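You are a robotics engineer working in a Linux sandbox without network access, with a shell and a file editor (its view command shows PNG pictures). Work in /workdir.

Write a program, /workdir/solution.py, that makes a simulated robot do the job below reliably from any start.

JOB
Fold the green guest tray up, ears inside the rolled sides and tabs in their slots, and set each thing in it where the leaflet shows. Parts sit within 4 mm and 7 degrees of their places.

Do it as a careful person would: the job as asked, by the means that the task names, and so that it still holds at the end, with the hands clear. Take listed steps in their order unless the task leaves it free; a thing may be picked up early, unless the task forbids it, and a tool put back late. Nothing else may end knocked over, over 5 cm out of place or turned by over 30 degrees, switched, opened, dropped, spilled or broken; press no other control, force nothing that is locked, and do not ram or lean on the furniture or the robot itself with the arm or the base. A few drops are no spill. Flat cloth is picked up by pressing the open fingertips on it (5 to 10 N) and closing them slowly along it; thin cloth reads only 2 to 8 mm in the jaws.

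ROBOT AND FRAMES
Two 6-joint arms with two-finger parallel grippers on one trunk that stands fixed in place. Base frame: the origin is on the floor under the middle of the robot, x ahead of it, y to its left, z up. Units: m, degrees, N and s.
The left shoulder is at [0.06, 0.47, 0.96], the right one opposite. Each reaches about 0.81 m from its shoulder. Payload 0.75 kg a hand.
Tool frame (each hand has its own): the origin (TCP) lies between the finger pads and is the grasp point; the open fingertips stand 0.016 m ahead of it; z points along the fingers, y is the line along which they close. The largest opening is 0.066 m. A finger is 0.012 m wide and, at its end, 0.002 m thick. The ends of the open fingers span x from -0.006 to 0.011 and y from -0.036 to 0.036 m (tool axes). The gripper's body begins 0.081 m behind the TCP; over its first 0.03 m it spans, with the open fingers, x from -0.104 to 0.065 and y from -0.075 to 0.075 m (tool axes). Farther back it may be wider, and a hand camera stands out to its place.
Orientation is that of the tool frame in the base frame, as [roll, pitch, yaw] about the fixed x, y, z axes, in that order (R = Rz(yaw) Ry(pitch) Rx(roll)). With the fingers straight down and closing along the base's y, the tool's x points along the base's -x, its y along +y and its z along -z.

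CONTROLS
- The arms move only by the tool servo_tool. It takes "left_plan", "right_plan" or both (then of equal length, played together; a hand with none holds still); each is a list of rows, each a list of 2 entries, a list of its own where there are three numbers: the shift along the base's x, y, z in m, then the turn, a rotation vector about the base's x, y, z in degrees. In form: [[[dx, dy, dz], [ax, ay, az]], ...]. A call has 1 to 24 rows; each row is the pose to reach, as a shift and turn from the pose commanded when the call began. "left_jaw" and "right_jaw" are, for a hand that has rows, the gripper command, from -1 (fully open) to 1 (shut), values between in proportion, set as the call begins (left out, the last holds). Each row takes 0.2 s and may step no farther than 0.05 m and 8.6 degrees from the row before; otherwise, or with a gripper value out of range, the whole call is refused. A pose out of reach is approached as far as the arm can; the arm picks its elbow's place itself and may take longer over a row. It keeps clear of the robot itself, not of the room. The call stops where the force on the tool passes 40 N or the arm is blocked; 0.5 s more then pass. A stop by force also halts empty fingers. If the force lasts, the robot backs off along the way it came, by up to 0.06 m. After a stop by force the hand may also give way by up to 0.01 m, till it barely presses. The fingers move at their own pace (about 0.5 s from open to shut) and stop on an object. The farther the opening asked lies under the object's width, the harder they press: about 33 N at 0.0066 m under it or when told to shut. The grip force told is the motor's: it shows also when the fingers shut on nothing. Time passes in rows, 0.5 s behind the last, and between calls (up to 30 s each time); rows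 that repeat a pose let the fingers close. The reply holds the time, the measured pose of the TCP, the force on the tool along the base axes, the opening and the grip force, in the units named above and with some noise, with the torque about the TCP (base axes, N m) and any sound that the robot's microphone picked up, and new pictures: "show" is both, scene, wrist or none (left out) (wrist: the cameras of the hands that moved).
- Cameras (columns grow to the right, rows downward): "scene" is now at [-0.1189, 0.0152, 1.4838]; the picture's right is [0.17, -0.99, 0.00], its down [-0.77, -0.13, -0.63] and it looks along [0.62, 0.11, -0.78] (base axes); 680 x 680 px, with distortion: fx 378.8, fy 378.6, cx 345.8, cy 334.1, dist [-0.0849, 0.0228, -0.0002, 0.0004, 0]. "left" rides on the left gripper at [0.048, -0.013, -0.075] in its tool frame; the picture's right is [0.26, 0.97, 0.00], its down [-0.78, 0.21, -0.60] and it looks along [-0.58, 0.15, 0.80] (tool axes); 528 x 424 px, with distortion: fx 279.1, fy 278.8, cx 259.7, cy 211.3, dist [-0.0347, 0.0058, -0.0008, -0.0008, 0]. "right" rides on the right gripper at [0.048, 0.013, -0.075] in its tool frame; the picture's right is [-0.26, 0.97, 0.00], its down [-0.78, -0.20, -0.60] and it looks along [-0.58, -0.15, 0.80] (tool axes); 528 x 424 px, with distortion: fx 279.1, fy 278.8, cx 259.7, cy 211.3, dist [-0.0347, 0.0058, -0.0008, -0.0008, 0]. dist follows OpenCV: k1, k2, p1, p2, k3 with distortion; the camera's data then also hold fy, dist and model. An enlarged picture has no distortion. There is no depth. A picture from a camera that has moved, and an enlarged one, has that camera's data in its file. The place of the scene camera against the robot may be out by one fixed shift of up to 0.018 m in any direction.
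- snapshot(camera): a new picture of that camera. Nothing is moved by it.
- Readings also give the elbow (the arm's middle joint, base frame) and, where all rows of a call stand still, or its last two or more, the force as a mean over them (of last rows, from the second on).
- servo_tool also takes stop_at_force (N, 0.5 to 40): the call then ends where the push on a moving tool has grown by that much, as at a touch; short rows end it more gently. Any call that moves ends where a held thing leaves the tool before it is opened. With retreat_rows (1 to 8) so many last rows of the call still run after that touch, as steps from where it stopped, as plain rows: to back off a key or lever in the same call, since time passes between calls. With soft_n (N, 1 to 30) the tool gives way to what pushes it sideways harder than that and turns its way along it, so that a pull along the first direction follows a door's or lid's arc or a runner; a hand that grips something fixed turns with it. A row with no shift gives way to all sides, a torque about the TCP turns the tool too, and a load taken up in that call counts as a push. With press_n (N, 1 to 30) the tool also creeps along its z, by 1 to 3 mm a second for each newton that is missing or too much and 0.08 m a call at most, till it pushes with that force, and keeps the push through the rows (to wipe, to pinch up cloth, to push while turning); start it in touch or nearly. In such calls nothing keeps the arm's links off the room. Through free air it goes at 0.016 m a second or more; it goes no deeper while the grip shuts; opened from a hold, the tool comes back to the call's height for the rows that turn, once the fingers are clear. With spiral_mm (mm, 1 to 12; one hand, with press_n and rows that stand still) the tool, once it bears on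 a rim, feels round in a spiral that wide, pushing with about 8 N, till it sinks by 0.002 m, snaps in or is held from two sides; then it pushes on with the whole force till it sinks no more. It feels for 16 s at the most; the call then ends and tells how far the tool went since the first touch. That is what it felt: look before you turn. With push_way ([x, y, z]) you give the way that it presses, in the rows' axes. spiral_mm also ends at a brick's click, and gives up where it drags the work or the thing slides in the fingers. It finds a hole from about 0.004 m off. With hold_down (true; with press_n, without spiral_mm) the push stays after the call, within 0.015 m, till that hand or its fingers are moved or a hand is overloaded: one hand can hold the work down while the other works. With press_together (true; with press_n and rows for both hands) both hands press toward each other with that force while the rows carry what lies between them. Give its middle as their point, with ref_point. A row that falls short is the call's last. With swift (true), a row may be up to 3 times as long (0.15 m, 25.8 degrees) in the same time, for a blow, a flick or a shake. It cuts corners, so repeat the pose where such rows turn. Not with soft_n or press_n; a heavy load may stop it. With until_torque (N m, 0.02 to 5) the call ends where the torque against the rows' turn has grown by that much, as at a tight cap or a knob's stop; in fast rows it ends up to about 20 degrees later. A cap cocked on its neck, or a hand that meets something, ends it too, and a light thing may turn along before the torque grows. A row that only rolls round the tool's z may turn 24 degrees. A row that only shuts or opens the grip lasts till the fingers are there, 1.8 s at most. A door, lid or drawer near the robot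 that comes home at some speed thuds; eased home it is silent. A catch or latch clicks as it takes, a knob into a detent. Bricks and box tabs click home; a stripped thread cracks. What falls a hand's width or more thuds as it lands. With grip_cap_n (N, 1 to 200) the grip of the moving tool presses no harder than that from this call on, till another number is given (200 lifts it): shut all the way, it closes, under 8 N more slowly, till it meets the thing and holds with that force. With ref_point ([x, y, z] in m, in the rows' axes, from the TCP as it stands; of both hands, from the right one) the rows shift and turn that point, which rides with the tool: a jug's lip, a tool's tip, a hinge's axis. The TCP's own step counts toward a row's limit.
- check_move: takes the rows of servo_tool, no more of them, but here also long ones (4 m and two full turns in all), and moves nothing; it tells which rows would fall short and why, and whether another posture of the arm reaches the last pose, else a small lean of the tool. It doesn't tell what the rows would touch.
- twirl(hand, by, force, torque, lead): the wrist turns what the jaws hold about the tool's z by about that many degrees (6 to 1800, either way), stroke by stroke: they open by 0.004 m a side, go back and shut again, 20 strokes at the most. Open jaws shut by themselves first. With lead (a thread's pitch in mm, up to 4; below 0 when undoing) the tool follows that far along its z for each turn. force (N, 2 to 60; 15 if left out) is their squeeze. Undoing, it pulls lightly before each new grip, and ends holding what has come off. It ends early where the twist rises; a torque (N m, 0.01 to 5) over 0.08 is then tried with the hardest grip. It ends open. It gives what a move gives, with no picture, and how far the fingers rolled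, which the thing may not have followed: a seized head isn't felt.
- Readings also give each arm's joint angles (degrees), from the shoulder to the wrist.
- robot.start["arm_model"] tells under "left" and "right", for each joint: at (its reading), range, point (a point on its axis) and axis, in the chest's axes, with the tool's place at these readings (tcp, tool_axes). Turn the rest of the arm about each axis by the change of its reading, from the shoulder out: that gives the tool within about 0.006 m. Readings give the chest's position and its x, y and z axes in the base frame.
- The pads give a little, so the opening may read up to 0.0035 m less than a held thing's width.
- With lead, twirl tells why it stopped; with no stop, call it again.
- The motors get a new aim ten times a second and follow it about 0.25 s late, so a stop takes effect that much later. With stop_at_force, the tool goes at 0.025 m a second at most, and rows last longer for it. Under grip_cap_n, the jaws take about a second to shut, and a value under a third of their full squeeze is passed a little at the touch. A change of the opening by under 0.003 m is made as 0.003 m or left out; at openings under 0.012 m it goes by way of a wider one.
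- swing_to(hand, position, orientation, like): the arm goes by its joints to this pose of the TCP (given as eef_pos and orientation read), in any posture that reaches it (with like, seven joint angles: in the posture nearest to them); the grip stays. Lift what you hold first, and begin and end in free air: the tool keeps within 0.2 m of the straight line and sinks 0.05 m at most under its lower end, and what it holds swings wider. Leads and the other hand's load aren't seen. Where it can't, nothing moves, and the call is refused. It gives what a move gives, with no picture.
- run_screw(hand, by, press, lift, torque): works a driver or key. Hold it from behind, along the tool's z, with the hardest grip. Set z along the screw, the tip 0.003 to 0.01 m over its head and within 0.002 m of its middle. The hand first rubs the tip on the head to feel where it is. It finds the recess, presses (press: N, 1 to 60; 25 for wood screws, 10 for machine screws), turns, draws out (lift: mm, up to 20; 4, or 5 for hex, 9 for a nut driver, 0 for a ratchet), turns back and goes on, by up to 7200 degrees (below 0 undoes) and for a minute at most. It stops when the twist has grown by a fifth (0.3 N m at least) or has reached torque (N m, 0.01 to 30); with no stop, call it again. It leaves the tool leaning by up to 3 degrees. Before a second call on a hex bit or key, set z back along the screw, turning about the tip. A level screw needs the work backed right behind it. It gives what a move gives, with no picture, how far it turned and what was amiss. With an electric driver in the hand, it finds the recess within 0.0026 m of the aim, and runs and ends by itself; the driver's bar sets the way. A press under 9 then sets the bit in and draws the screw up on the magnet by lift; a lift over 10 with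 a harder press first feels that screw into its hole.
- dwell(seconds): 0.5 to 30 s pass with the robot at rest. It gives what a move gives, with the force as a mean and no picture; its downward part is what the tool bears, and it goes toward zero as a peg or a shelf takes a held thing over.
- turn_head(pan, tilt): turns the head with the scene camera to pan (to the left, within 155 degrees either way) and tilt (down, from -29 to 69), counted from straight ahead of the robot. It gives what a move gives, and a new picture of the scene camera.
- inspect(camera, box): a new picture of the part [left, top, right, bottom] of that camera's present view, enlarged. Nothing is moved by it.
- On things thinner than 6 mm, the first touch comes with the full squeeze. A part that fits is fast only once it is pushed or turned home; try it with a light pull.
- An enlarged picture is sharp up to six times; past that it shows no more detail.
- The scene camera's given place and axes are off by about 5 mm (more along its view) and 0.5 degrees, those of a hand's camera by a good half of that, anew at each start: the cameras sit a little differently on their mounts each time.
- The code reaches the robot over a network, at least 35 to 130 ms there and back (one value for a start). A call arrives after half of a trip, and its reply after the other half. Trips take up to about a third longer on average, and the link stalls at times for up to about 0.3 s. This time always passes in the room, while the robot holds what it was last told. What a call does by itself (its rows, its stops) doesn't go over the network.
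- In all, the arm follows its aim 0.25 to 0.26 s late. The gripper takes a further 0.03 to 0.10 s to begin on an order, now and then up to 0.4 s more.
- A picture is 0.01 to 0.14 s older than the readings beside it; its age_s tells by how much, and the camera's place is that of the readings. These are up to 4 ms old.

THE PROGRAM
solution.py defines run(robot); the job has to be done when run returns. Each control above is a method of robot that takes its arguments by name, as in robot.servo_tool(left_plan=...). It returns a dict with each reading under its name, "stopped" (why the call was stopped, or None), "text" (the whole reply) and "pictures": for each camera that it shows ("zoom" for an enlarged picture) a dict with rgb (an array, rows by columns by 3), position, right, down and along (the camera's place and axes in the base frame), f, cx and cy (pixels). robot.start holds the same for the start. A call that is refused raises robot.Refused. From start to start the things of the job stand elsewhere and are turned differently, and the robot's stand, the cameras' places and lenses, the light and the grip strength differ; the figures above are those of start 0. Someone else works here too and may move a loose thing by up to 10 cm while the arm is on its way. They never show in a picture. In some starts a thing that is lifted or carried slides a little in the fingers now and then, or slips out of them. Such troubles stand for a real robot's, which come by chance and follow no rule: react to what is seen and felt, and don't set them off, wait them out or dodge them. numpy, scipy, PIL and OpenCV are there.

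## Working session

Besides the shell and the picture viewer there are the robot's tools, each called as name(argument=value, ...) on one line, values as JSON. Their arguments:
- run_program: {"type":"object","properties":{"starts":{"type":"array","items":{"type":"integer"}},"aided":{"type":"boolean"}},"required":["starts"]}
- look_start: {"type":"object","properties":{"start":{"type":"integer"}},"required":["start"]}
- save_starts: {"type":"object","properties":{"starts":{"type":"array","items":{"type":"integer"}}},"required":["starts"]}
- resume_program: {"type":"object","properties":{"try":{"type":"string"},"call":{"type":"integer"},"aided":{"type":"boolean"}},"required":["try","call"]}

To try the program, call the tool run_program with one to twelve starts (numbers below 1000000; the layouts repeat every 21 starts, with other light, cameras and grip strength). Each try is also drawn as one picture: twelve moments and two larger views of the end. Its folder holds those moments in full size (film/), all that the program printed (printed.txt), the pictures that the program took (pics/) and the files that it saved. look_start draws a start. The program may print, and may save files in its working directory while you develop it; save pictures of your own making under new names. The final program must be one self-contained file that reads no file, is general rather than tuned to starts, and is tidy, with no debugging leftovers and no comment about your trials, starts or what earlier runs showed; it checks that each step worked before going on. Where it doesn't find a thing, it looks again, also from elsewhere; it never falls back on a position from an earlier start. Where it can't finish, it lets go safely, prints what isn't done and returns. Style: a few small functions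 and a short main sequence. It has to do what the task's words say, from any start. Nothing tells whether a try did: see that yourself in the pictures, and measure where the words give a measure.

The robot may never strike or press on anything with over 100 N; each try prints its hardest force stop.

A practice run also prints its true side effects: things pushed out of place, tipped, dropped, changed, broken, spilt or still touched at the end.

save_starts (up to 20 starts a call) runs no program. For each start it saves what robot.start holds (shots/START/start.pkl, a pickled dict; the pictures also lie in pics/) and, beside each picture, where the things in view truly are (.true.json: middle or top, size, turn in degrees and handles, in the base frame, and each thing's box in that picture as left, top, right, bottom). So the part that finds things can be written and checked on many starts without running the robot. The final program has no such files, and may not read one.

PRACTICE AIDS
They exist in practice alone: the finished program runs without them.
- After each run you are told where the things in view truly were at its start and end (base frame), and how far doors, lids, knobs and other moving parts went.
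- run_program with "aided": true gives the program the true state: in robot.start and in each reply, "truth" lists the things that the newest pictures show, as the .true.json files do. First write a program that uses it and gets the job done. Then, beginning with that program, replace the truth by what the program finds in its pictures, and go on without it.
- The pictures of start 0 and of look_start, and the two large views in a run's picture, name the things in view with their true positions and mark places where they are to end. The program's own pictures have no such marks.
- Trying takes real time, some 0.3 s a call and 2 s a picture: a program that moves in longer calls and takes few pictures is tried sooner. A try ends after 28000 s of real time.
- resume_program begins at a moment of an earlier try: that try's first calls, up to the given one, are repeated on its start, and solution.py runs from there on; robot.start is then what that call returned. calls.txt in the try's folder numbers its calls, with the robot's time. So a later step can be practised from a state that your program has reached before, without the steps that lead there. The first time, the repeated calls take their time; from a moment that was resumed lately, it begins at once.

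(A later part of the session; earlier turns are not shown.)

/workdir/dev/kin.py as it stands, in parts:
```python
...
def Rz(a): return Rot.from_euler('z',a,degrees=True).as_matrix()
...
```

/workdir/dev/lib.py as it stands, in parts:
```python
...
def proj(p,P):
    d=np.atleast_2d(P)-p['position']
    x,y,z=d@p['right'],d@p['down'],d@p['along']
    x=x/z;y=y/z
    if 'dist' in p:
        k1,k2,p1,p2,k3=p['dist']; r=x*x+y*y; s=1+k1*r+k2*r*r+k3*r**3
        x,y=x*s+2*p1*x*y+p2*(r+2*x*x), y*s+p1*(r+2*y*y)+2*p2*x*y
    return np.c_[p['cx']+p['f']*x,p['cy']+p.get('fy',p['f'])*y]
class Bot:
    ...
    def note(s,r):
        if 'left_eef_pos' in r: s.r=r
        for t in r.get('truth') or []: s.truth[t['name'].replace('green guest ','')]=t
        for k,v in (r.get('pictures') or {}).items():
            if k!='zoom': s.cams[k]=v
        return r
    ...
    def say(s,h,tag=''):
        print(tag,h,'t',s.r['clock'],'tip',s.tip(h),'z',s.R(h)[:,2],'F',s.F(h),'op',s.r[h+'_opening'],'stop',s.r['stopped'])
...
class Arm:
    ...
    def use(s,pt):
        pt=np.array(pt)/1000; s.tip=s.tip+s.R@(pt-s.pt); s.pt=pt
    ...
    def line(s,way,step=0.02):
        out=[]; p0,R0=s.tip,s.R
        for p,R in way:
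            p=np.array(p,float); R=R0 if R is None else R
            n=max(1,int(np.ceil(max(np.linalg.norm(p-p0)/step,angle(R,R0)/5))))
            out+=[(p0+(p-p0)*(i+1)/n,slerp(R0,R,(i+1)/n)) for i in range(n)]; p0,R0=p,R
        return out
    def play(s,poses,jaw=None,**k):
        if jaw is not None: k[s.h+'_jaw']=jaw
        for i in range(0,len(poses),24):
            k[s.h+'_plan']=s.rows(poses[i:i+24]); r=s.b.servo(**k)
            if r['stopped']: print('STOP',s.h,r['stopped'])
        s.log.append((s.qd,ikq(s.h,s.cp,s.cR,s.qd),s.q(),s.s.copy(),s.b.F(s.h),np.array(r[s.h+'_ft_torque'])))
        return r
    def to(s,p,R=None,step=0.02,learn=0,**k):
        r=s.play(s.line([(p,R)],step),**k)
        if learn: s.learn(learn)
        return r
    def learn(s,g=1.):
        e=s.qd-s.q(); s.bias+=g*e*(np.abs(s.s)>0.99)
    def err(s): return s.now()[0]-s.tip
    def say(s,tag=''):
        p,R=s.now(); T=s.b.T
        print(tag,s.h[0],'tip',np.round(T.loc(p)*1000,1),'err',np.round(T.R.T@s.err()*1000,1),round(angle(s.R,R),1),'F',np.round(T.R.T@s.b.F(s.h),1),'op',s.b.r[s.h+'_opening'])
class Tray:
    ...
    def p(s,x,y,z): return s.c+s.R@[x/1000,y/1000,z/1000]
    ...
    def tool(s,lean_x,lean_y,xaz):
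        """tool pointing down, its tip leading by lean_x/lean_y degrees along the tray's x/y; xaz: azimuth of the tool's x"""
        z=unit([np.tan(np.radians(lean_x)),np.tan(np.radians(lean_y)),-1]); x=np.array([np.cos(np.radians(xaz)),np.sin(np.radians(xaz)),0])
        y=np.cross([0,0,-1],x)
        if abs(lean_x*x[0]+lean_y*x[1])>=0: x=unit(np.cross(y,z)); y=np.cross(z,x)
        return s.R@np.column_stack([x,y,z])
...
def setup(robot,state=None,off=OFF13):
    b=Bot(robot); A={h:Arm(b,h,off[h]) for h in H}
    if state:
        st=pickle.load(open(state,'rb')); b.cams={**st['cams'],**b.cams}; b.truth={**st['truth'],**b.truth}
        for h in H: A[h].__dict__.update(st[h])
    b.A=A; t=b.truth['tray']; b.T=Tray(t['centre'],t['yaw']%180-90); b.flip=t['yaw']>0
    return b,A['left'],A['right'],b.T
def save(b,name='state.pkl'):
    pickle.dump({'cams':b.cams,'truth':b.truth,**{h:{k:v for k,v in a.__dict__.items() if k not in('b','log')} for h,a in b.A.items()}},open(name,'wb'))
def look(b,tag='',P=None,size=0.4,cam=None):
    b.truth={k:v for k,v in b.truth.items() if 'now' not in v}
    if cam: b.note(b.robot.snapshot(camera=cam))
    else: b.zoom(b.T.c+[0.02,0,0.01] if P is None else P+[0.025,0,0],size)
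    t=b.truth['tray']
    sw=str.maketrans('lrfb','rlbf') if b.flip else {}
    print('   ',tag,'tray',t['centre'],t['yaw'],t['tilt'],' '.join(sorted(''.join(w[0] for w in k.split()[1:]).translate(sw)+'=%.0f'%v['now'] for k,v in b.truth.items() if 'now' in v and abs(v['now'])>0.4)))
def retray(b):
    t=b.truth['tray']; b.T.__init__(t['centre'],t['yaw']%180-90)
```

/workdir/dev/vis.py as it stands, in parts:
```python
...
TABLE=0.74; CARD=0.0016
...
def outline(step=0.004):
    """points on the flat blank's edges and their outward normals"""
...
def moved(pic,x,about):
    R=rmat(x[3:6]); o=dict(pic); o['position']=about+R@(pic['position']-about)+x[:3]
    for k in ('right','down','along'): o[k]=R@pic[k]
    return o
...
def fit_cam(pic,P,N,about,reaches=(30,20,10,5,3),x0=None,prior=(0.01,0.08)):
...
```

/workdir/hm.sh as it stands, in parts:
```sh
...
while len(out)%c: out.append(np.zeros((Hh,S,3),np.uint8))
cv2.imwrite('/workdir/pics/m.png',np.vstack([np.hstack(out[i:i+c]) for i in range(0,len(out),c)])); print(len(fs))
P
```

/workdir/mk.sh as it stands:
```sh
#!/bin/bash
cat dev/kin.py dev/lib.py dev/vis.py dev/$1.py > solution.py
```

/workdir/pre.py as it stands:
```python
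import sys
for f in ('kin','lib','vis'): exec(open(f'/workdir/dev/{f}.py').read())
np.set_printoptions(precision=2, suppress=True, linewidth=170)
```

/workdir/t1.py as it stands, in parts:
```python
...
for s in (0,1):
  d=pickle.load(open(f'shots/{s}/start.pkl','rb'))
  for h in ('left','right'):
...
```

```bash
cd /workdir && cat > dev/e6.py <<'E'
def run(robot):
    b,L,R,T=setup(robot); y=10
    R.to(T.p(5,-5,60),T.tool(0,35,-90),jaw=1); R.to(T.p(5,-5,20),learn=1); R.to(T.p(5,-5,10),learn=1);R.to(T.p(5,-5,6),learn=1)
    for z in (3,0,-3,-12): R.to(T.p(5,-5,z))
    R.say(); look(b); retray(b)
    for tilt,push in ((24,10),(24,20),(32,20),(12,20),(24,30)):
        print('tilt',tilt,push)
        L.to(T.p(-130,y,40),T.tool(tilt,0,90),jaw=1); L.to(T.p(-118,y,20),learn=1); L.to(T.p(-110,y,10),learn=1)
        for x,z in ((-106,6),(-103,3),(-101,1),(-99,0),(-97,0)):
            L.to(T.p(x,y,z),learn=1 if z>2 else 0)
        L.say(); L.to(T.p(-98+push,y+push*0.4,0),step=0.003); L.say()
        for a in (5,10,15,25,35):
            r=42; L.to(T.p(-56+push-r*np.cos(np.radians(a)),y+push*0.4,r*np.sin(np.radians(a))),step=0.002); L.say(a)
            if a in(15,35): look(b,a)
        if abs(b.truth.get('tray back wall',{'now':0})['now'])>5 or L.err()[0]<-0.005: break
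        retray(b)
    save(b)
E
./mk.sh e6
```

```text
(no output)
```

run_program(starts=[13], aided=true)

```text
start 13: the program ran to its end; ended at 92 s after 89 calls; force stops 0; side effects: guest is still touched; picture: runs/012_start13/film.png
truly, at the start (base frame, m): green guest tray middle [0.446, 0.026, 0.741], turned 92.0 degrees; mouthwash middle [0.43, -0.191, 0.776], turned -98.0 degrees; hand lotion middle [0.634, 0.318, 0.776], turned -48.0 degrees; guest soap middle [0.378, 0.306, 0.751], turned -73.0 degrees; cotton pad box middle [0.346, -0.195, 0.752], turned -174.0 degrees; lip balm tin middle [0.456, 0.304, 0.75], turned -111.0 degrees; green guest tray left back ear middle [0.374, -0.104, 0.741], turned to 0.0 degrees (shut 90.0, open 0.0); green guest tray right back ear middle [0.366, 0.151, 0.741], turned to 0.0 degrees (shut 90.0, open 0.0); green guest tray left outer wall middle [0.45, -0.101, 0.741], turned to 0.0 degrees (shut 90.0, open 0.0); green guest tray right inner wall middle [0.44, 0.199, 0.741], turned to -0.0 degrees (shut 90.0, open 0.0); green guest tray left wall top middle [0.451, -0.124, 0.741], turned to -0.0 degrees (shut 90.0, open 0.0); green guest tray right wall top middle [0.441, 0.176, 0.741], turned to -0.0 degrees (shut 90.0, open 0.0); green guest tray back wall middle [0.369, 0.023, 0.741], turned to -0.0 degrees (shut 90.0, open 0.0); green guest tray left inner wall middle [0.451, -0.147, 0.741], turned to -0.0 degrees (shut 90.0, open 0.0); green guest tray right outer wall middle [0.442, 0.153, 0.741], turned to 0.0 degrees (shut 90.0, open 0.0); green guest tray right front ear middle [0.517, 0.156, 0.741], turned to 0.0 degrees (shut 90.0, open 0.0)
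truly, at the end (base frame, m): green guest tray middle [0.466, 0.029, 0.741], turned 90.0 degrees; mouthwash middle [0.43, -0.191, 0.776], turned -98.0 degrees; hand lotion middle [0.634, 0.318, 0.776], turned -48.0 degrees; guest soap middle [0.378, 0.306, 0.751], turned -73.0 degrees; cotton pad box middle [0.346, -0.195, 0.752], turned -174.0 degrees; lip balm tin middle [0.456, 0.304, 0.75], turned -111.0 degrees; green guest tray back wall middle [0.388, 0.03, 0.741], turned to 0.0 degrees (shut 90.0, open 0.0); green guest tray front wall middle [0.543, 0.029, 0.741], turned to 0.3 degrees (shut 90.0, open 0.0); green guest tray right back ear middle [0.391, 0.157, 0.741], turned to 0.0 degrees (shut 90.0, open 0.0); green guest tray left outer wall middle [0.464, -0.098, 0.741], turned to 0.2 degrees (shut 90.0, open 0.0); green guest tray right outer wall middle [0.467, 0.156, 0.741], turned to 0.0 degrees (shut 90.0, open 0.0); green guest tray left back ear middle [0.389, -0.097, 0.741], turned to 0.0 degrees (shut 90.0, open 0.0); green guest tray left wall top middle [0.464, -0.121, 0.741], turned to -0.0 degrees (shut 90.0, open 0.0); green guest tray left front ear middle [0.54, -0.099, 0.741], turned to 0.0 degrees (shut 90.0, open 0.0); green guest tray right wall top middle [0.467, 0.18, 0.741], turned to 0.0 degrees (shut 90.0, open 0.0); green guest tray left inner wall middle [0.464, -0.144, 0.741], turned to -0.0 degrees (shut 90.0, open 0.0)
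truly, parts that move: green guest tray left back ear turns from 90 (shut) to 0 (open) degrees: 0 at the start, 0 to 0 on the way, 0 at the end; green guest tray right back ear turns from 90 (shut) to 0 (open) degrees: 0 at the start, 0 to 0 on the way, 0 at the end; green guest tray left outer wall turns from 90 (shut) to 0 (open) degrees: 0 at the start, 0 to 0.2 on the way, 0.2 at the end; green guest tray right inner wall turns from 90 (shut) to 0 (open) degrees: -0 at the start, -0 to -0 on the way, -0 at the end; green guest tray left wall top turns from 90 (shut) to 0 (open) degrees: -0 at the start, -0 to -0 on the way, -0 at the end; green guest tray right wall top turns from 90 (shut) to 0 (open) degrees: -0 at the start, -0 to -0 on the way, 0 at the end; green guest tray back wall turns from 90 (shut) to 0 (open) degrees: -0 at the start, -0 to 1.2 on the way, 0 at the end; green guest tray left inner wall turns from 90 (shut) to 0 (open) degrees: -0 at the start, -0 to -0 on the way, -0 at the end
  6.4  6.8] op 0.0
5 l tip [-97.1   6.7   0.8] err [-19.3 -11.3  -2.8] 1.4 F [-2.2 -8.4 -4.6] op 0.0
10 l tip [-78.2  18.8   4.3] err [-0.9  0.8 -3. ] 0.9 F [ 1.4  0.4 -5.1] op 0.0
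15 l tip [-75.6  19.5   9.3] err [ 0.9  1.5 -1.6] 0.8 F [ 0.1 -0.2 -4.8] op 0.0
    15 tray [0.454, 0.031, 0.741] 91.0 0 
25 l tip [-75.1  18.2  16.3] err [-1.1  0.2 -1.5] 0.7 F [ 0.9 -0.8 -5.5] op 0.0
35 l tip [-72.8  17.7  22.7] err [-2.4 -0.3 -1.4] 0.6 F [-0.7  0.8 -4.8] op 0.0
    35 tray [0.454, 0.031, 0.741] 91.0 0 
tilt 32 20
 l tip [-101.4    5.3    1.2] err [-4.4 -4.7  1.2] 0.7 F [-5.4  5.9  4.5] op 0.0
 l tip [-98.7   1.8   1. ] err [-20.7 -16.2   1. ] 2.4 F [-6.5  3.5  4.7] op 0.0
5 l tip [-97.9   3.3   1.3] err [-20.1 -14.7  -2.4] 2.2 F [-3.5 -7.5 -3.9] op 0.0
10 l tip [-75.1  20.5   5.8] err [ 2.3  2.5 -1.5] 0.5 F [ 2.2 -4.  -5.4] op 0.0
15 l tip [-75.8  20.4   8.6] err [ 0.8  2.4 -2.3] 0.5 F [ 2.6 -5.4 -5.2] op 0.0
    15 tray [0.457, 0.031, 0.741] 90.0 0 
25 l tip [-74.4  18.2  14.1] err [-0.3  0.2 -3.7] 0.4 F [ 0.4  0.5 -5.3] op 0.0
35 l tip [-72.1  18.7  21.4] err [-1.7  0.7 -2.7] 0.5 F [ 0.6 -0.  -5.2] op 0.0
    35 tray [0.457, 0.031, 0.741] 90.0 0 
tilt 12 20
 l tip [-101.     8.3    0.2] err [-4.  -1.7  0.2] 0.7 F [-6.9  8.5  2.2] op 0.0
 l tip [-99.8   5.8   0.1] err [-21.8 -12.2   0.1] 1.4 F [-11.8   8.6   5.1] op 0.0
5 l tip [-99.6   6.5   1.4] err [-21.8 -11.5  -2.2] 1.4 F [-5.1 -3.9 -3.6] op 0.0
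10 l tip [-99.3   7.1   1.8] err [-22.  -10.9  -5.5] 1.5 F [-5.9 -1.  -4.4] op 0.0
15 l tip [-75.3  20.1   8.3] err [ 1.3  2.1 -2.6] 0.9 F [ 0.6 -0.3 -5.1] op 0.0
    15 tray [0.459, 0.03, 0.741] 90.0 0 fw=1
25 l tip [-74.6  18.7  15.6] err [-0.6  0.7 -2.2] 0.7 F [-0.2  0.2 -4.9] op 0.0
35 l tip [-72.1  18.9  20.7] err [-1.7  0.9 -3.4] 0.5 F [-0.2  0.  -6.1] op 0.0
    35 tray [0.459, 0.03, 0.741] 90.0 0 fw=1
tilt 24 30
 l tip [-101.4    8.1    1. ] err [-4.4 -1.9  1. ] 0.4 F [-8.1  9.3  7.3] op 0.0
 l tip [-95.5   2.3   0.7] err [-27.5 -19.7   0.7] 2.5 F [-12.1   4.3   7.8] op 0.0
5 l tip [-94.2   3.9   0.9] err [-26.3 -18.1  -2.7] 2.3 F [-5.8 -6.2 -3.7] op 0.0
10 l tip [-94.    6.1   1. ] err [-26.7 -15.9  -6.3] 2.3 F [-7.8 -2.6 -6.1] op 0.0
15 l tip [-65.5  24.7   8.1] err [ 1.1  2.7 -2.8] 0.8 F [ 1.  -0.5 -5.5] op 0.0
    15 tray [0.466, 0.029, 0.741] 90.0 0 
25 l tip [-65.3  21.8  14.9] err [-1.2 -0.2 -2.9] 0.4 F [-0.5  0.4 -5.2] op 0.0
35 l tip [-61.8  22.6  21.8] err [-1.3  0.6 -2.3] 0.5 F [-0.4  0.3 -6.2] op 0.0
    35 tray [0.466, 0.029, 0.741] 90.0 0
```

```bash
cd /workdir && cat > t6.py <<'E'
exec(open('pre.py').read())
import json
P,N,I=outline(); ims=[]
for s in (13,0,7,10,11,16):
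    d=pickle.load(open(f'shots/{s}/start.pkl','rb')); pic=d['pictures']['scene']
    T=[t for t in json.load(open(f'shots/{s}/pics/000_scene.true.json'))['things'] if t['name']=='green guest tray'][0]
    c=np.array(T['centre']); c[2]=TABLE; RT=Rz((T['yaw']%180)-90)
    x,n,m,ex=fit_cam(pic,P[I<7]@RT.T+c,N[I<7]@RT.T,pic['position'],reaches=(16,10,6,4,3),prior=(0.015,0.01))
    print(s,n,m,x[:3]*1000,np.degrees(x[3:])); pic=moved(pic,x,pic['position'])
    k=900; Y,X=np.meshgrid(np.arange(0.45,-0.42,-1/k),np.arange(0.72,0.18,-1/k))
    uv=proj(pic,np.c_[X.ravel(),Y.ravel(),np.full(X.size,TABLE)]).astype(np.float32).reshape(*X.shape,2)
    im=cv2.remap(pic['rgb'],uv[...,0],uv[...,1],cv2.INTER_CUBIC)
    for xx in np.arange(0.2,0.72,0.05):
        v=int((0.72-xx)*k); cv2.line(im,(0,v),(im.shape[1],v),(255,0,0),1) if xx<0.41 else None; cv2.putText(im,'%.2f'%xx,(0,v),0,0.4,(255,0,0))
    cv2.putText(im,str(s),(60,20),0,0.7,(255,255,0),2); ims.append(im)
cv2.imwrite('pics/m.png',np.vstack([np.hstack(ims[i:i+2]) for i in range(0,6,2)])[:,:,::-1])
E
python3 t6.py
```

```text
13 190 0.07424844111973641 [ 6.94 -1.52 -5.42] [-0.12 -1.09  0.4 ]
0 197 0.07630245024178817 [-1.98 14.87  0.62] [ 0.31 -0.24 -0.32]
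7 186 0.09192320555523928 [12.73  0.98 -1.34] [-0.03 -0.21  0.07]
10 203 0.05904002817488313 [-14.88  13.19   0.46] [ 0.05 -1.02  0.39]
11 210 0.07825736293971211 [-6.59  0.53 -0.3 ] [-0.22 -0.15  0.15]
16 208 0.08255798615282137 [-10.27  -0.69   2.16] [0.18 0.08 0.84]
```

View /workdir/pics/m.png

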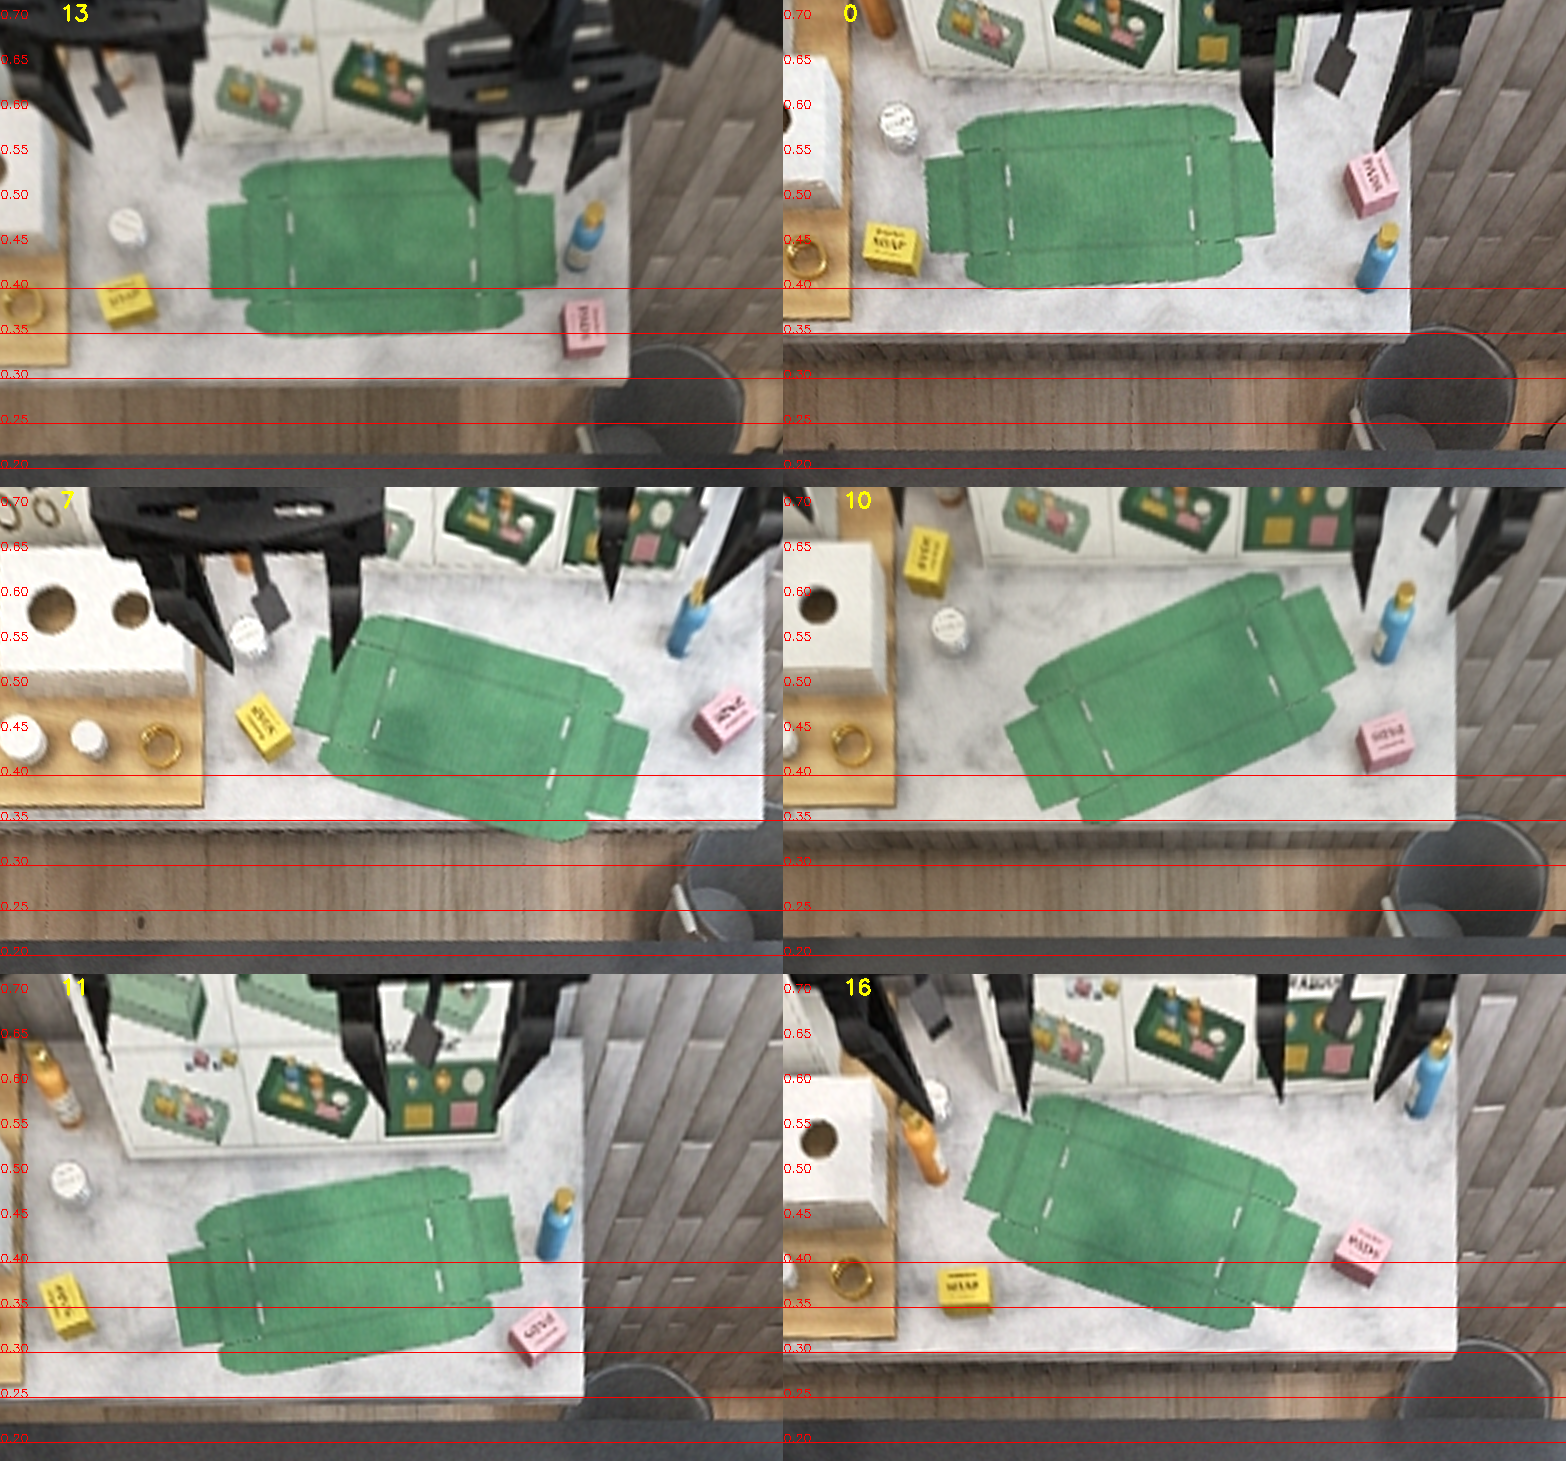

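```bash
cd /workdir && cat > dev/e7.py <<'E'
def press(a,T,x,y,R,depth=8):
    a.to(T.p(x,y,60),R,jaw=1); a.to(T.p(x,y,20),learn=1); a.to(T.p(x,y,10),learn=1);a.to(T.p(x,y,6),learn=1)
    a.to(T.p(x,y,-depth),step=0.004)
def run(robot):
    b,L,R,T=setup(robot); y=50
    press(R,T,0,0,T.tool(0,25,-90),6); R.say()
    R.to(T.p(-92,0,-6),step=0.01); R.say(); R.to(T.p(-92,0,30)); look(b); retray(b)
    press(R,T,-35,-30,T.tool(0,30,-90),8); R.say(); look(b); retray(b)
    L.to(T.p(-135,y,40),T.tool(45,0,90),jaw=1); L.to(T.p(-125,y,-20),learn=1); L.to(T.p(-85,y,-20),learn=1); L.to(T.p(-85,y,-12),learn=1); L.say()
    def arc(a,r=30): return T.p(-56-r*np.cos(np.radians(a)),y,r*np.sin(np.radians(a)))
    for top in (15,30,50,70,90,110):
        for a in np.linspace(max(top-40,0),top,4): L.to(arc(a),step=0.004)
        L.say(top); look(b,'held')
        L.to(arc(max(top-60,-25)),step=0.01); L.say(); look(b,'free')
    save(b)
E
./mk.sh e7
```

```text
(no output)
```

run_program(starts=[13], aided=true)

```text
start 13: the program crashed; ended at 23 s after 17 calls; force stops 0; side effects: guest is still touched; picture: runs/013_start13/film.png
truly, at the start (base frame, m): green guest tray middle [0.446, 0.026, 0.741], turned 92.0 degrees; mouthwash middle [0.43, -0.191, 0.776], turned -98.0 degrees; hand lotion middle [0.634, 0.318, 0.776], turned -48.0 degrees; guest soap middle [0.378, 0.306, 0.751], turned -73.0 degrees; cotton pad box middle [0.346, -0.195, 0.752], turned -174.0 degrees; lip balm tin middle [0.456, 0.304, 0.75], turned -111.0 degrees; green guest tray left back ear middle [0.374, -0.104, 0.741], turned to 0.0 degrees (shut 90.0, open 0.0); green guest tray right back ear middle [0.366, 0.151, 0.741], turned to 0.0 degrees (shut 90.0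, open 0.0); green guest tray left outer wall middle [0.45, -0.101, 0.741], turned to 0.0 degrees (shut 90.0, open 0.0); green guest tray right inner wall middle [0.44, 0.199, 0.741], turned to -0.0 degrees (shut 90.0, open 0.0); green guest tray left wall top middle [0.451, -0.124, 0.741], turned to -0.0 degrees (shut 90.0, open 0.0); green guest tray right wall top middle [0.441, 0.176, 0.741], turned to -0.0 degrees (shut 90.0, open 0.0); green guest tray back wall middle [0.369, 0.023, 0.741], turned to -0.0 degrees (shut 90.0, open 0.0); green guest tray left inner wall middle [0.451, -0.147, 0.741], turned to -0.0 degrees (shut 90.0, open 0.0); green guest tray right outer wall middle [0.442, 0.153, 0.741], turned to 0.0 degrees (shut 90.0, open 0.0); green guest tray right front ear middle [0.517, 0.156, 0.741], turned to 0.0 degrees (shut 90.0, open 0.0)
truly, at the end (base frame, m): green guest tray middle [0.395, 0.029, 0.741], turned 91.0 degrees; mouthwash middle [0.43, -0.191, 0.776], turned -98.0 degrees; hand lotion middle [0.634, 0.318, 0.776], turned -48.0 degrees; guest soap middle [0.378, 0.306, 0.751], turned -73.0 degrees; cotton pad box middle [0.345, -0.196, 0.752], turned -174.0 degrees; lip balm tin middle [0.456, 0.304, 0.75], turned -111.0 degrees; green guest tray back wall middle [0.318, 0.027, 0.741], turned to 0.3 degrees (shut 90.0, open 0.0); green guest tray left outer wall middle [0.398, -0.098, 0.741], turned to 0.2 degrees (shut 90.0, open 0.0); green guest tray left back ear middle [0.323, -0.1, 0.741], turned to 0.0 degrees (shut 90.0, open 0.0); green guest tray right back ear middle [0.316, 0.155, 0.741], turned to 0.0 degrees (shut 90.0, open 0.0); green guest tray front wall middle [0.472, 0.031, 0.741], turned to 0.4 degrees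 (shut 90.0, open 0.0); green guest tray left wall top middle [0.399, -0.121, 0.741], turned to 0.0 degrees (shut 90.0, open 0.0); green guest tray left inner wall middle [0.4, -0.144, 0.741], turned to 0.0 degrees (shut 90.0, open 0.0); green guest tray right outer wall middle [0.392, 0.156, 0.741], turned to 0.0 degrees (shut 90.0, open 0.0); green guest tray right wall top middle [0.391, 0.18, 0.741], turned to 0.0 degrees (shut 90.0, open 0.0); green guest tray right inner wall middle [0.391, 0.202, 0.741], turned to 0.0 degrees (shut 90.0, open 0.0)
truly, parts that move: green guest tray left back ear turns from 90 (shut) to 0 (open) degrees: 0 at the start, 0 to 0 on the way, 0 at the end; green guest tray right back ear turns from 90 (shut) to 0 (open) degrees: 0 at the start, 0 to 0 on the way, 0 at the end; green guest tray left outer wall turns from 90 (shut) to 0 (open) degrees: 0 at the start, 0 to 0.2 on the way, 0.2 at the end; green guest tray right inner wall turns from 90 (shut) to 0 (open) degrees: -0 at the start, -0 to -0 on the way, 0 at the end; green guest tray left wall top turns from 90 (shut) to 0 (open) degrees: -0 at the start, -0 to -0 on the way, 0 at the end; green guest tray right wall top turns from 90 (shut) to 0 (open) degrees: -0 at the start, -0 to -0 on the way, 0 at the end; green guest tray back wall turns from 90 (shut) to 0 (open) degrees: -0 at the start, -0 to 0.3 on the way, 0.3 at the end; green guest tray left inner wall turns from 90 (shut) to 0 (open) degrees: -0 at the start, -0 to -0 on the way, 0 at the end
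 r tip [1.3 1.2 2.4] err [1.3 1.2 8.4] 0.5 F [-9.7 -8.8 13.8] op 0.0
 r tip [-77.3  -3.7   3.6] err [14.7 -3.7  9.6] 1.5 F [10.5  6.4  1.3] op 0.0
     tray [0.392, 0.025, 0.741] 92.0 0 
 r tip [-31.3 -25.6   3.8] err [ 3.7  4.4 11.8] 1.3 F [ -9.  -10.7  18.2] op 0.0
     tray [0.395, 0.029, 0.741] 91.0 0 
Traceback (most recent call last):
  File "solution.py", line 219, in run
    L.to(T.p(-135,y,40),T.tool(45,0,90),jaw=1); L.to(T.p(-125,y,-20),learn=1); L.to(T.p(-85,y,-20),learn=1); L.to(T.p(-85,y,-12),learn=1); L.say()
                                                                               ~~~~^^^^^^^^^^^^^^^^^^^^^^^^
  File "solution.py", line 130, in to
    r=s.play(s.line([(p,R)],step),**k)
  File "solution.py", line 125, in play
    k[s.h+'_plan']=s.rows(poses[i:i+24]); r=s.b.servo(**k)
                                            ~~~~~~~~~^^^^^
  File "solution.py", line 59, in servo
    def servo(s,**k): return s.note(s.robot.servo_tool(**k))
                                    ~~~~~~~~~~~~~~~~~~^^^^^
Refused: row 1 steps farther than a row can; nothing moved
```

```bash
cd /workdir && sed -i 's/e=s.qd-s.q(); s.bias+=g\*e\*(np.abs(s.s)>0.99)/e=s.qd-s.q(); s.bias+=g*np.clip(e,-1,1)*(np.abs(s.s)>0.99)/' dev/lib.py && cat >> dev/lib.py <<'E'
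def press(a,T,x,y,R,depth=8,jaw=1):
    a.to(T.p(x,y,60),R,jaw=jaw); a.to(T.p(x,y,20),learn=1); a.to(T.p(x,y,10),learn=1);a.to(T.p(x,y,6),learn=1)
    a.to(T.p(x,y,-depth),step=0.004)
E
cat > dev/e6.py <<'E'
def run(robot):
    b,L,R,T=setup(robot); y=20
    press(R,T,25,5,T.tool(-5,40,-90),12)
    R.say(); look(b); retray(b); L.use([0,-34,16])
    for tilt,push in ((8,12),(8,25),(20,15),(32,15)):
        print('tilt',tilt,push)
        L.to(T.p(-130,y,40),T.tool(tilt,0,90),jaw=-1); L.to(T.p(-118,y,20),learn=1); L.to(T.p(-110,y,10),learn=1)
        for x,z in ((-106,6),(-103,3),(-101,1),(-99,0),(-97,0)):
            L.to(T.p(x,y,z),learn=1 if z>2 else 0)
        L.say(); L.to(T.p(-98+push,y+push*0.4,0),step=0.003); L.say()
        for a in (5,10,15,25,35):
            r=42; L.to(T.p(-56+push-r*np.cos(np.radians(a)),y+push*0.4,r*np.sin(np.radians(a))),step=0.002); L.say(a)
            if a in(10,35): look(b,a,cam='left')
        if abs(b.truth.get('tray back wall',{'now':0})['now'])>5 or L.err()[0]<-0.005: break
        retray(b)
    save(b)
E
./mk.sh e6
```

```text
(no output)
```

run_program(starts=[13], aided=true)

```text
start 13: the program ran to its end; ended at 74 s after 70 calls; force stops 0; side effects: guest is still touched; picture: runs/014_start13/film.png
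truly, at the start (base frame, m): green guest tray middle [0.446, 0.026, 0.741], turned 92.0 degrees; mouthwash middle [0.43, -0.191, 0.776], turned -98.0 degrees; hand lotion middle [0.634, 0.318, 0.776], turned -48.0 degrees; guest soap middle [0.378, 0.306, 0.751], turned -73.0 degrees; cotton pad box middle [0.346, -0.195, 0.752], turned -174.0 degrees; lip balm tin middle [0.456, 0.304, 0.75], turned -111.0 degrees; green guest tray left back ear middle [0.374, -0.104, 0.741], turned to 0.0 degrees (shut 90.0, open 0.0); green guest tray right back ear middle [0.366, 0.151, 0.741], turned to 0.0 degrees (shut 90.0, open 0.0); green guest tray left outer wall middle [0.45, -0.101, 0.741], turned to 0.0 degrees (shut 90.0, open 0.0); green guest tray right inner wall middle [0.44, 0.199, 0.741], turned to -0.0 degrees (shut 90.0, open 0.0); green guest tray left wall top middle [0.451, -0.124, 0.741], turned to -0.0 degrees (shut 90.0, open 0.0); green guest tray right wall top middle [0.441, 0.176, 0.741], turned to -0.0 degrees (shut 90.0, open 0.0); green guest tray back wall middle [0.369, 0.023, 0.741], turned to -0.0 degrees (shut 90.0, open 0.0); green guest tray left inner wall middle [0.451, -0.147, 0.741], turned to -0.0 degrees (shut 90.0, open 0.0); green guest tray right outer wall middle [0.442, 0.153, 0.741], turned to 0.0 degrees (shut 90.0, open 0.0); green guest tray right front ear middle [0.517, 0.156, 0.741], turned to 0.0 degrees (shut 90.0, open 0.0)
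truly, at the end (base frame, m): green guest tray middle [0.458, 0.03, 0.741], turned 91.0 degrees; mouthwash middle [0.43, -0.191, 0.776], turned -98.0 degrees; hand lotion middle [0.634, 0.318, 0.776], turned -48.0 degrees; guest soap middle [0.378, 0.306, 0.751], turned -73.0 degrees; cotton pad box middle [0.346, -0.195, 0.752], turned -174.0 degrees; green guest tray front wall middle [0.535, 0.031, 0.741], turned to 0.5 degrees (shut 90.0, open 0.0); green guest tray back wall middle [0.381, 0.029, 0.741], turned to -0.0 degrees (shut 90.0, open 0.0); green guest tray right back ear middle [0.38, 0.156, 0.741], turned to 0.0 degrees (shut 90.0, open 0.0); green guest tray right outer wall middle [0.456, 0.157, 0.741], turned to 0.0 degrees (shut 90.0, open 0.0); green guest tray left outer wall middle [0.46, -0.097, 0.741], turned to 0.4 degrees (shut 90.0, open 0.0); green guest tray left front ear middle [0.535, -0.096, 0.741], turned to 0.0 degrees (shut 90.0, open 0.0); green guest tray right front ear middle [0.532, 0.158, 0.741], turned to 0.0 degrees (shut 90.0, open 0.0); green guest tray right wall top middle [0.456, 0.18, 0.741], turned to -0.0 degrees (shut 90.0, open 0.0); green guest tray left wall top middle [0.46, -0.12, 0.741], turned to 0.0 degrees (shut 90.0, open 0.0); guest tray leaflet middle [0.621, 0.02, 0.888], turned -88.0 degrees; green guest tray left back ear middle [0.384, -0.099, 0.741], turned to 0.0 degrees (shut 90.0, open 0.0)
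truly, parts that move: green guest tray left back ear turns from 90 (shut) to 0 (open) degrees: 0 at the start, 0 to 0 on the way, 0 at the end; green guest tray right back ear turns from 90 (shut) to 0 (open) degrees: 0 at the start, 0 to 0 on the way, 0 at the end; green guest tray left outer wall turns from 90 (shut) to 0 (open) degrees: 0 at the start, 0 to 0.4 on the way, 0.4 at the end; green guest tray right inner wall turns from 90 (shut) to 0 (open) degrees: -0 at the start, -0 to -0 on the way, -0 at the end; green guest tray left wall top turns from 90 (shut) to 0 (open) degrees: -0 at the start, -0 to -0 on the way, 0 at the end; green guest tray right wall top turns from 90 (shut) to 0 (open) degrees: -0 at the start, -0 to -0 on the way, -0 at the end; green guest tray back wall turns from 90 (shut) to 0 (open) degrees: -0 at the start, -0 to 11.6 on the way, -0 at the end; green guest tray left inner wall turns from 90 (shut) to 0 (open) degrees: -0 at the start, -0 to -0 on the way, -0 at the end
3.6  26.7   5.4] err [ 1.8  1.9 -1.9] 0.7 F [ 1.4 -3.1 -5.2] op 0.0659
    10 tray [0.45, 0.03, 0.741] 92.0 0 fw=1
15 l tip [-83.9  27.4   8.5] err [ 0.6  2.6 -2.3] 0.8 F [ 1.  -0.3 -5.3] op 0.0659
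25 l tip [-82.9  26.9  14.7] err [-0.8  2.1 -3. ] 0.7 F [ 0.6  0.4 -5.5] op 0.0659
35 l tip [-79.2  26.9  21.2] err [-0.8  2.1 -2.9] 0.8 F [ 0.7 -0.8 -4.9] op 0.0659
    35 tray [0.45, 0.03, 0.741] 92.0 0 fw=1
tilt 8 25
 l tip [-100.7   19.5    0.2] err [-3.7 -0.5  0.2] 0.6 F [-7.1 10.4  2.7] op 0.0659
 l tip [-97.8  18.2   0.1] err [-24.8 -11.8   0.1] 2.6 F [-15.3  11.1   6.6] op 0.0659
5 l tip [-95.9  18.8   0.9] err [-23.1 -11.2  -2.8] 2.2 F [-8.9  3.3 -3.9] op 0.0659
10 l tip [-94.5  19.2   2.5] err [-22.1 -10.8  -4.8] 2.0 F [-7.4  3.1 -4.9] op 0.0659
    10 tray [0.456, 0.03, 0.741] 92.0 0 fw=4
15 l tip [-94.   19.6   4. ] err [-22.4 -10.4  -6.9] 2.0 F [-5.  -2.5 -6.9] op 0.0659
25 l tip [-92.6  20.4   9. ] err [-23.5  -9.6  -8.7] 2.1 F [-5.2 -2.4 -7.4] op 0.0659
35 l tip [-66.3  30.6  20.7] err [-0.9  0.6 -3.4] 0.7 F [-0.6  0.6 -5.7] op 0.0659
    35 tray [0.457, 0.03, 0.741] 91.0 0 bw=0
tilt 20 15
 l tip [-100.5   18.5    0.7] err [-3.5 -1.5  0.7] 0.5 F [-6.7  8.1  4.8] op 0.0659
 l tip [-100.2   15.6    0.5] err [-17.2 -10.4   0.5] 1.5 F [-8.1  1.6  6.3] op 0.0659
5 l tip [-100.1   16.1    0.8] err [-17.3  -9.9  -2.9] 1.6 F [-2.6 -5.9 -5. ] op 0.0659
10 l tip [-81.4  28.7   4.4] err [ 0.9  2.7 -2.8] 0.7 F [ 2.4 -1.6 -4.5] op 0.0659
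    10 tray [0.457, 0.03, 0.741] 91.0 0 bw=0
15 l tip [-80.9  28.3   7.7] err [ 0.6  2.3 -3.2] 0.6 F [ 2.1 -2.5 -5.3] op 0.0659
25 l tip [-80.3  28.1  14.2] err [-1.2  2.1 -3.6] 0.5 F [ 0.3  0.1 -4.7] op 0.0659
35 l tip [-77.5  28.1  19.8] err [-2.1  2.1 -4.3] 0.7 F [-0.4  0.  -5.5] op 0.0659
    35 tray [0.457, 0.03, 0.741] 91.0 0 bw=0
tilt 32 15
 l tip [-100.4   15.9    1.1] err [-3.4 -4.1  1.1] 0.7 F [-6.3  7.2  5.2] op 0.0659
 l tip [-100.3   13.1    1.1] err [-17.3 -12.9   1.1] 1.8 F [-7.5  3.5  6.6] op 0.0659
5 l tip [-100.    14.8    1. ] err [-17.1 -11.2  -2.7] 1.7 F [-3.5 -5.  -5.4] op 0.0659
10 l tip [-99.5  17.    2.7] err [-17.1  -9.   -4.6] 1.6 F [-4.  -4.3 -5.4] op 0.0659
    10 tray [0.458, 0.03, 0.741] 91.0 0 bw=0 fw=1
15 l tip [-99.3  16.7   4.8] err [-17.7  -9.3  -6.1] 1.8 F [-2.9 -5.7 -6.7] op 0.0659
25 l tip [-77.7  29.3  14.5] err [ 1.4  3.3 -3.3] 0.9 F [ 0.1  0.1 -4.2] op 0.0659
35 l tip [-76.3  27.9  20.5] err [-0.9  1.9 -3.5] 0.7 F [-0.1 -0.1 -5.2] op 0.0659
    35 tray [0.458, 0.03, 0.741] 91.0 0 bw=0
```

```bash
cd /workdir && cat > dev/e6.py <<'E'
def run(robot):
    b,L,R,T=setup(robot); y=20
    press(R,T,25,5,T.tool(-5,40,-90),12)
    look(b); retray(b); L.use([0,-34,16])
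    for tilt,push,angs in ((10,20,(20,40,60)),(20,20,(25,50,70)),(30,20,(25,50,70)),(10,30,(15,30,45,60,75))):
        print('tilt',tilt,push)
        L.to(T.p(-130,y,40),T.tool(tilt,0,90),jaw=-1); L.to(T.p(-118,y,20),learn=1); L.to(T.p(-110,y,10),learn=1)
        for x,z in ((-106,6),(-103,3),(-101,1),(-99,0),(-97,0)):
            L.to(T.p(x,y,z),learn=1 if z>2 else 0)
        way=[(T.p(-98+push,y+push*0.4,0),L.R)]*2
        for a in angs:
            c,s=np.cos(np.radians(a)),np.sin(np.radians(a)); way.append((T.p(-56+(push-42)*c,y+push*0.4*c,(42-push*0.3)*s),L.R))
        L.play(way); L.say(); look(b,cam='left')
        if abs(b.truth.get('tray back wall',{'now':0})['now'])>5: break
        retray(b)
    L.to(T.p(-130,y,40)); look(b,cam='left')
    save(b)
E
./mk.sh e6
```

```text
(no output)
```

run_program(starts=[13], aided=true)

```text
start 13: the program ran to its end; ended at 51 s after 48 calls; force stops 0; side effects: guest is still touched; picture: runs/015_start13/film.png
truly, at the start (base frame, m): green guest tray middle [0.446, 0.026, 0.741], turned 92.0 degrees; mouthwash middle [0.43, -0.191, 0.776], turned -98.0 degrees; hand lotion middle [0.634, 0.318, 0.776], turned -48.0 degrees; guest soap middle [0.378, 0.306, 0.751], turned -73.0 degrees; cotton pad box middle [0.346, -0.195, 0.752], turned -174.0 degrees; lip balm tin middle [0.456, 0.304, 0.75], turned -111.0 degrees; green guest tray left back ear middle [0.374, -0.104, 0.741], turned to 0.0 degrees (shut 90.0, open 0.0); green guest tray right back ear middle [0.366, 0.151, 0.741], turned to 0.0 degrees (shut 90.0, open 0.0); green guest tray left outer wall middle [0.45, -0.101, 0.741], turned to 0.0 degrees (shut 90.0, open 0.0); green guest tray right inner wall middle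 [0.44, 0.199, 0.741], turned to -0.0 degrees (shut 90.0, open 0.0); green guest tray left wall top middle [0.451, -0.124, 0.741], turned to -0.0 degrees (shut 90.0, open 0.0); green guest tray right wall top middle [0.441, 0.176, 0.741], turned to -0.0 degrees (shut 90.0, open 0.0); green guest tray back wall middle [0.369, 0.023, 0.741], turned to -0.0 degrees (shut 90.0, open 0.0); green guest tray left inner wall middle [0.451, -0.147, 0.741], turned to -0.0 degrees (shut 90.0, open 0.0); green guest tray right outer wall middle [0.442, 0.153, 0.741], turned to 0.0 degrees (shut 90.0, open 0.0); green guest tray right front ear middle [0.517, 0.156, 0.741], turned to 0.0 degrees (shut 90.0, open 0.0)
truly, at the end (base frame, m): green guest tray middle [0.464, 0.031, 0.741], turned 89.0 degrees; mouthwash middle [0.43, -0.191, 0.776], turned -98.0 degrees; hand lotion middle [0.634, 0.318, 0.776], turned -48.0 degrees; guest soap middle [0.378, 0.306, 0.751], turned -73.0 degrees; cotton pad box middle [0.346, -0.195, 0.752], turned -174.0 degrees; lip balm tin middle [0.456, 0.304, 0.75], turned -111.0 degrees; green guest tray front wall middle [0.542, 0.03, 0.741], turned to 0.8 degrees (shut 90.0, open 0.0); green guest tray back wall middle [0.387, 0.032, 0.741], turned to -0.0 degrees (shut 90.0, open 0.0); green guest tray right back ear middle [0.391, 0.159, 0.741], turned to 0.1 degrees (shut 90.0, open 0.0); green guest tray left outer wall middle [0.463, -0.096, 0.741], turned to 0.4 degrees (shut 90.0, open 0.0); green guest tray right outer wall middle [0.466, 0.158, 0.741], turned to 0.2 degrees (shut 90.0, open 0.0); green guest tray left front ear middle [0.538, -0.098, 0.741], turned to 0.0 degrees (shut 90.0, open 0.0); green guest tray right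 front ear middle [0.542, 0.157, 0.741], turned to 0.3 degrees (shut 90.0, open 0.0); green guest tray left wall top middle [0.462, -0.119, 0.741], turned to 0.0 degrees (shut 90.0, open 0.0); guest tray leaflet middle [0.622, 0.02, 0.888], turned -88.0 degrees; green guest tray left back ear middle [0.387, -0.095, 0.741], turned to 0.3 degrees (shut 90.0, open 0.0)
truly, parts that move: green guest tray left back ear turns from 90 (shut) to 0 (open) degrees: 0 at the start, 0 to 0.3 on the way, 0.3 at the end; green guest tray right back ear turns from 90 (shut) to 0 (open) degrees: 0 at the start, 0 to 0.1 on the way, 0.1 at the end; green guest tray left outer wall turns from 90 (shut) to 0 (open) degrees: 0 at the start, 0 to 0.6 on the way, 0.4 at the end; green guest tray right inner wall turns from 90 (shut) to 0 (open) degrees: -0 at the start, -0 to -0 on the way, -0 at the end; green guest tray left wall top turns from 90 (shut) to 0 (open) degrees: -0 at the start, -0 to -0 on the way, 0 at the end; green guest tray right wall top turns from 90 (shut) to 0 (open) degrees: -0 at the start, -0 to -0 on the way, -0 at the end; green guest tray back wall turns from 90 (shut) to 0 (open) degrees: -0 at the start, -0 to 0.4 on the way, -0 at the end; green guest tray left inner wall turns from 90 (shut) to 0 (open) degrees: -0 at the start, -0 to -0 on the way, -0 at the end
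     tray [0.449, 0.029, 0.741] 92.0 0 
tilt 10 20
 l tip [-68.4  28.4  26.2] err [-1.4  4.4 -5. ] 1.1 F [-7.3  9.4 -1.7] op 0.0659
     tray [0.453, 0.031, 0.741] 91.0 0 
tilt 20 20
 l tip [-64.4  26.   31.7] err [-0.9  3.3 -2.2] 0.8 F [-4.8  6.1  0.4] op 0.0659
     tray [0.455, 0.032, 0.741] 91.0 0 
tilt 30 20
 l tip [-62.1  26.7  30. ] err [ 1.4  4.  -3.8] 0.6 F [-2.5  5.8 -0.7] op 0.0659
     tray [0.458, 0.032, 0.741] 90.0 0 bw=1 row=1
tilt 10 30
 l tip [-59.3  27.4  26.6] err [-0.2  4.3 -5.3] 1.0 F [-7.3  8.8 -2.2] op 0.0659
     tray [0.464, 0.031, 0.741] 89.0 0 bw=1
     tray [0.464, 0.031, 0.741] 89.0 0 bw=1
```

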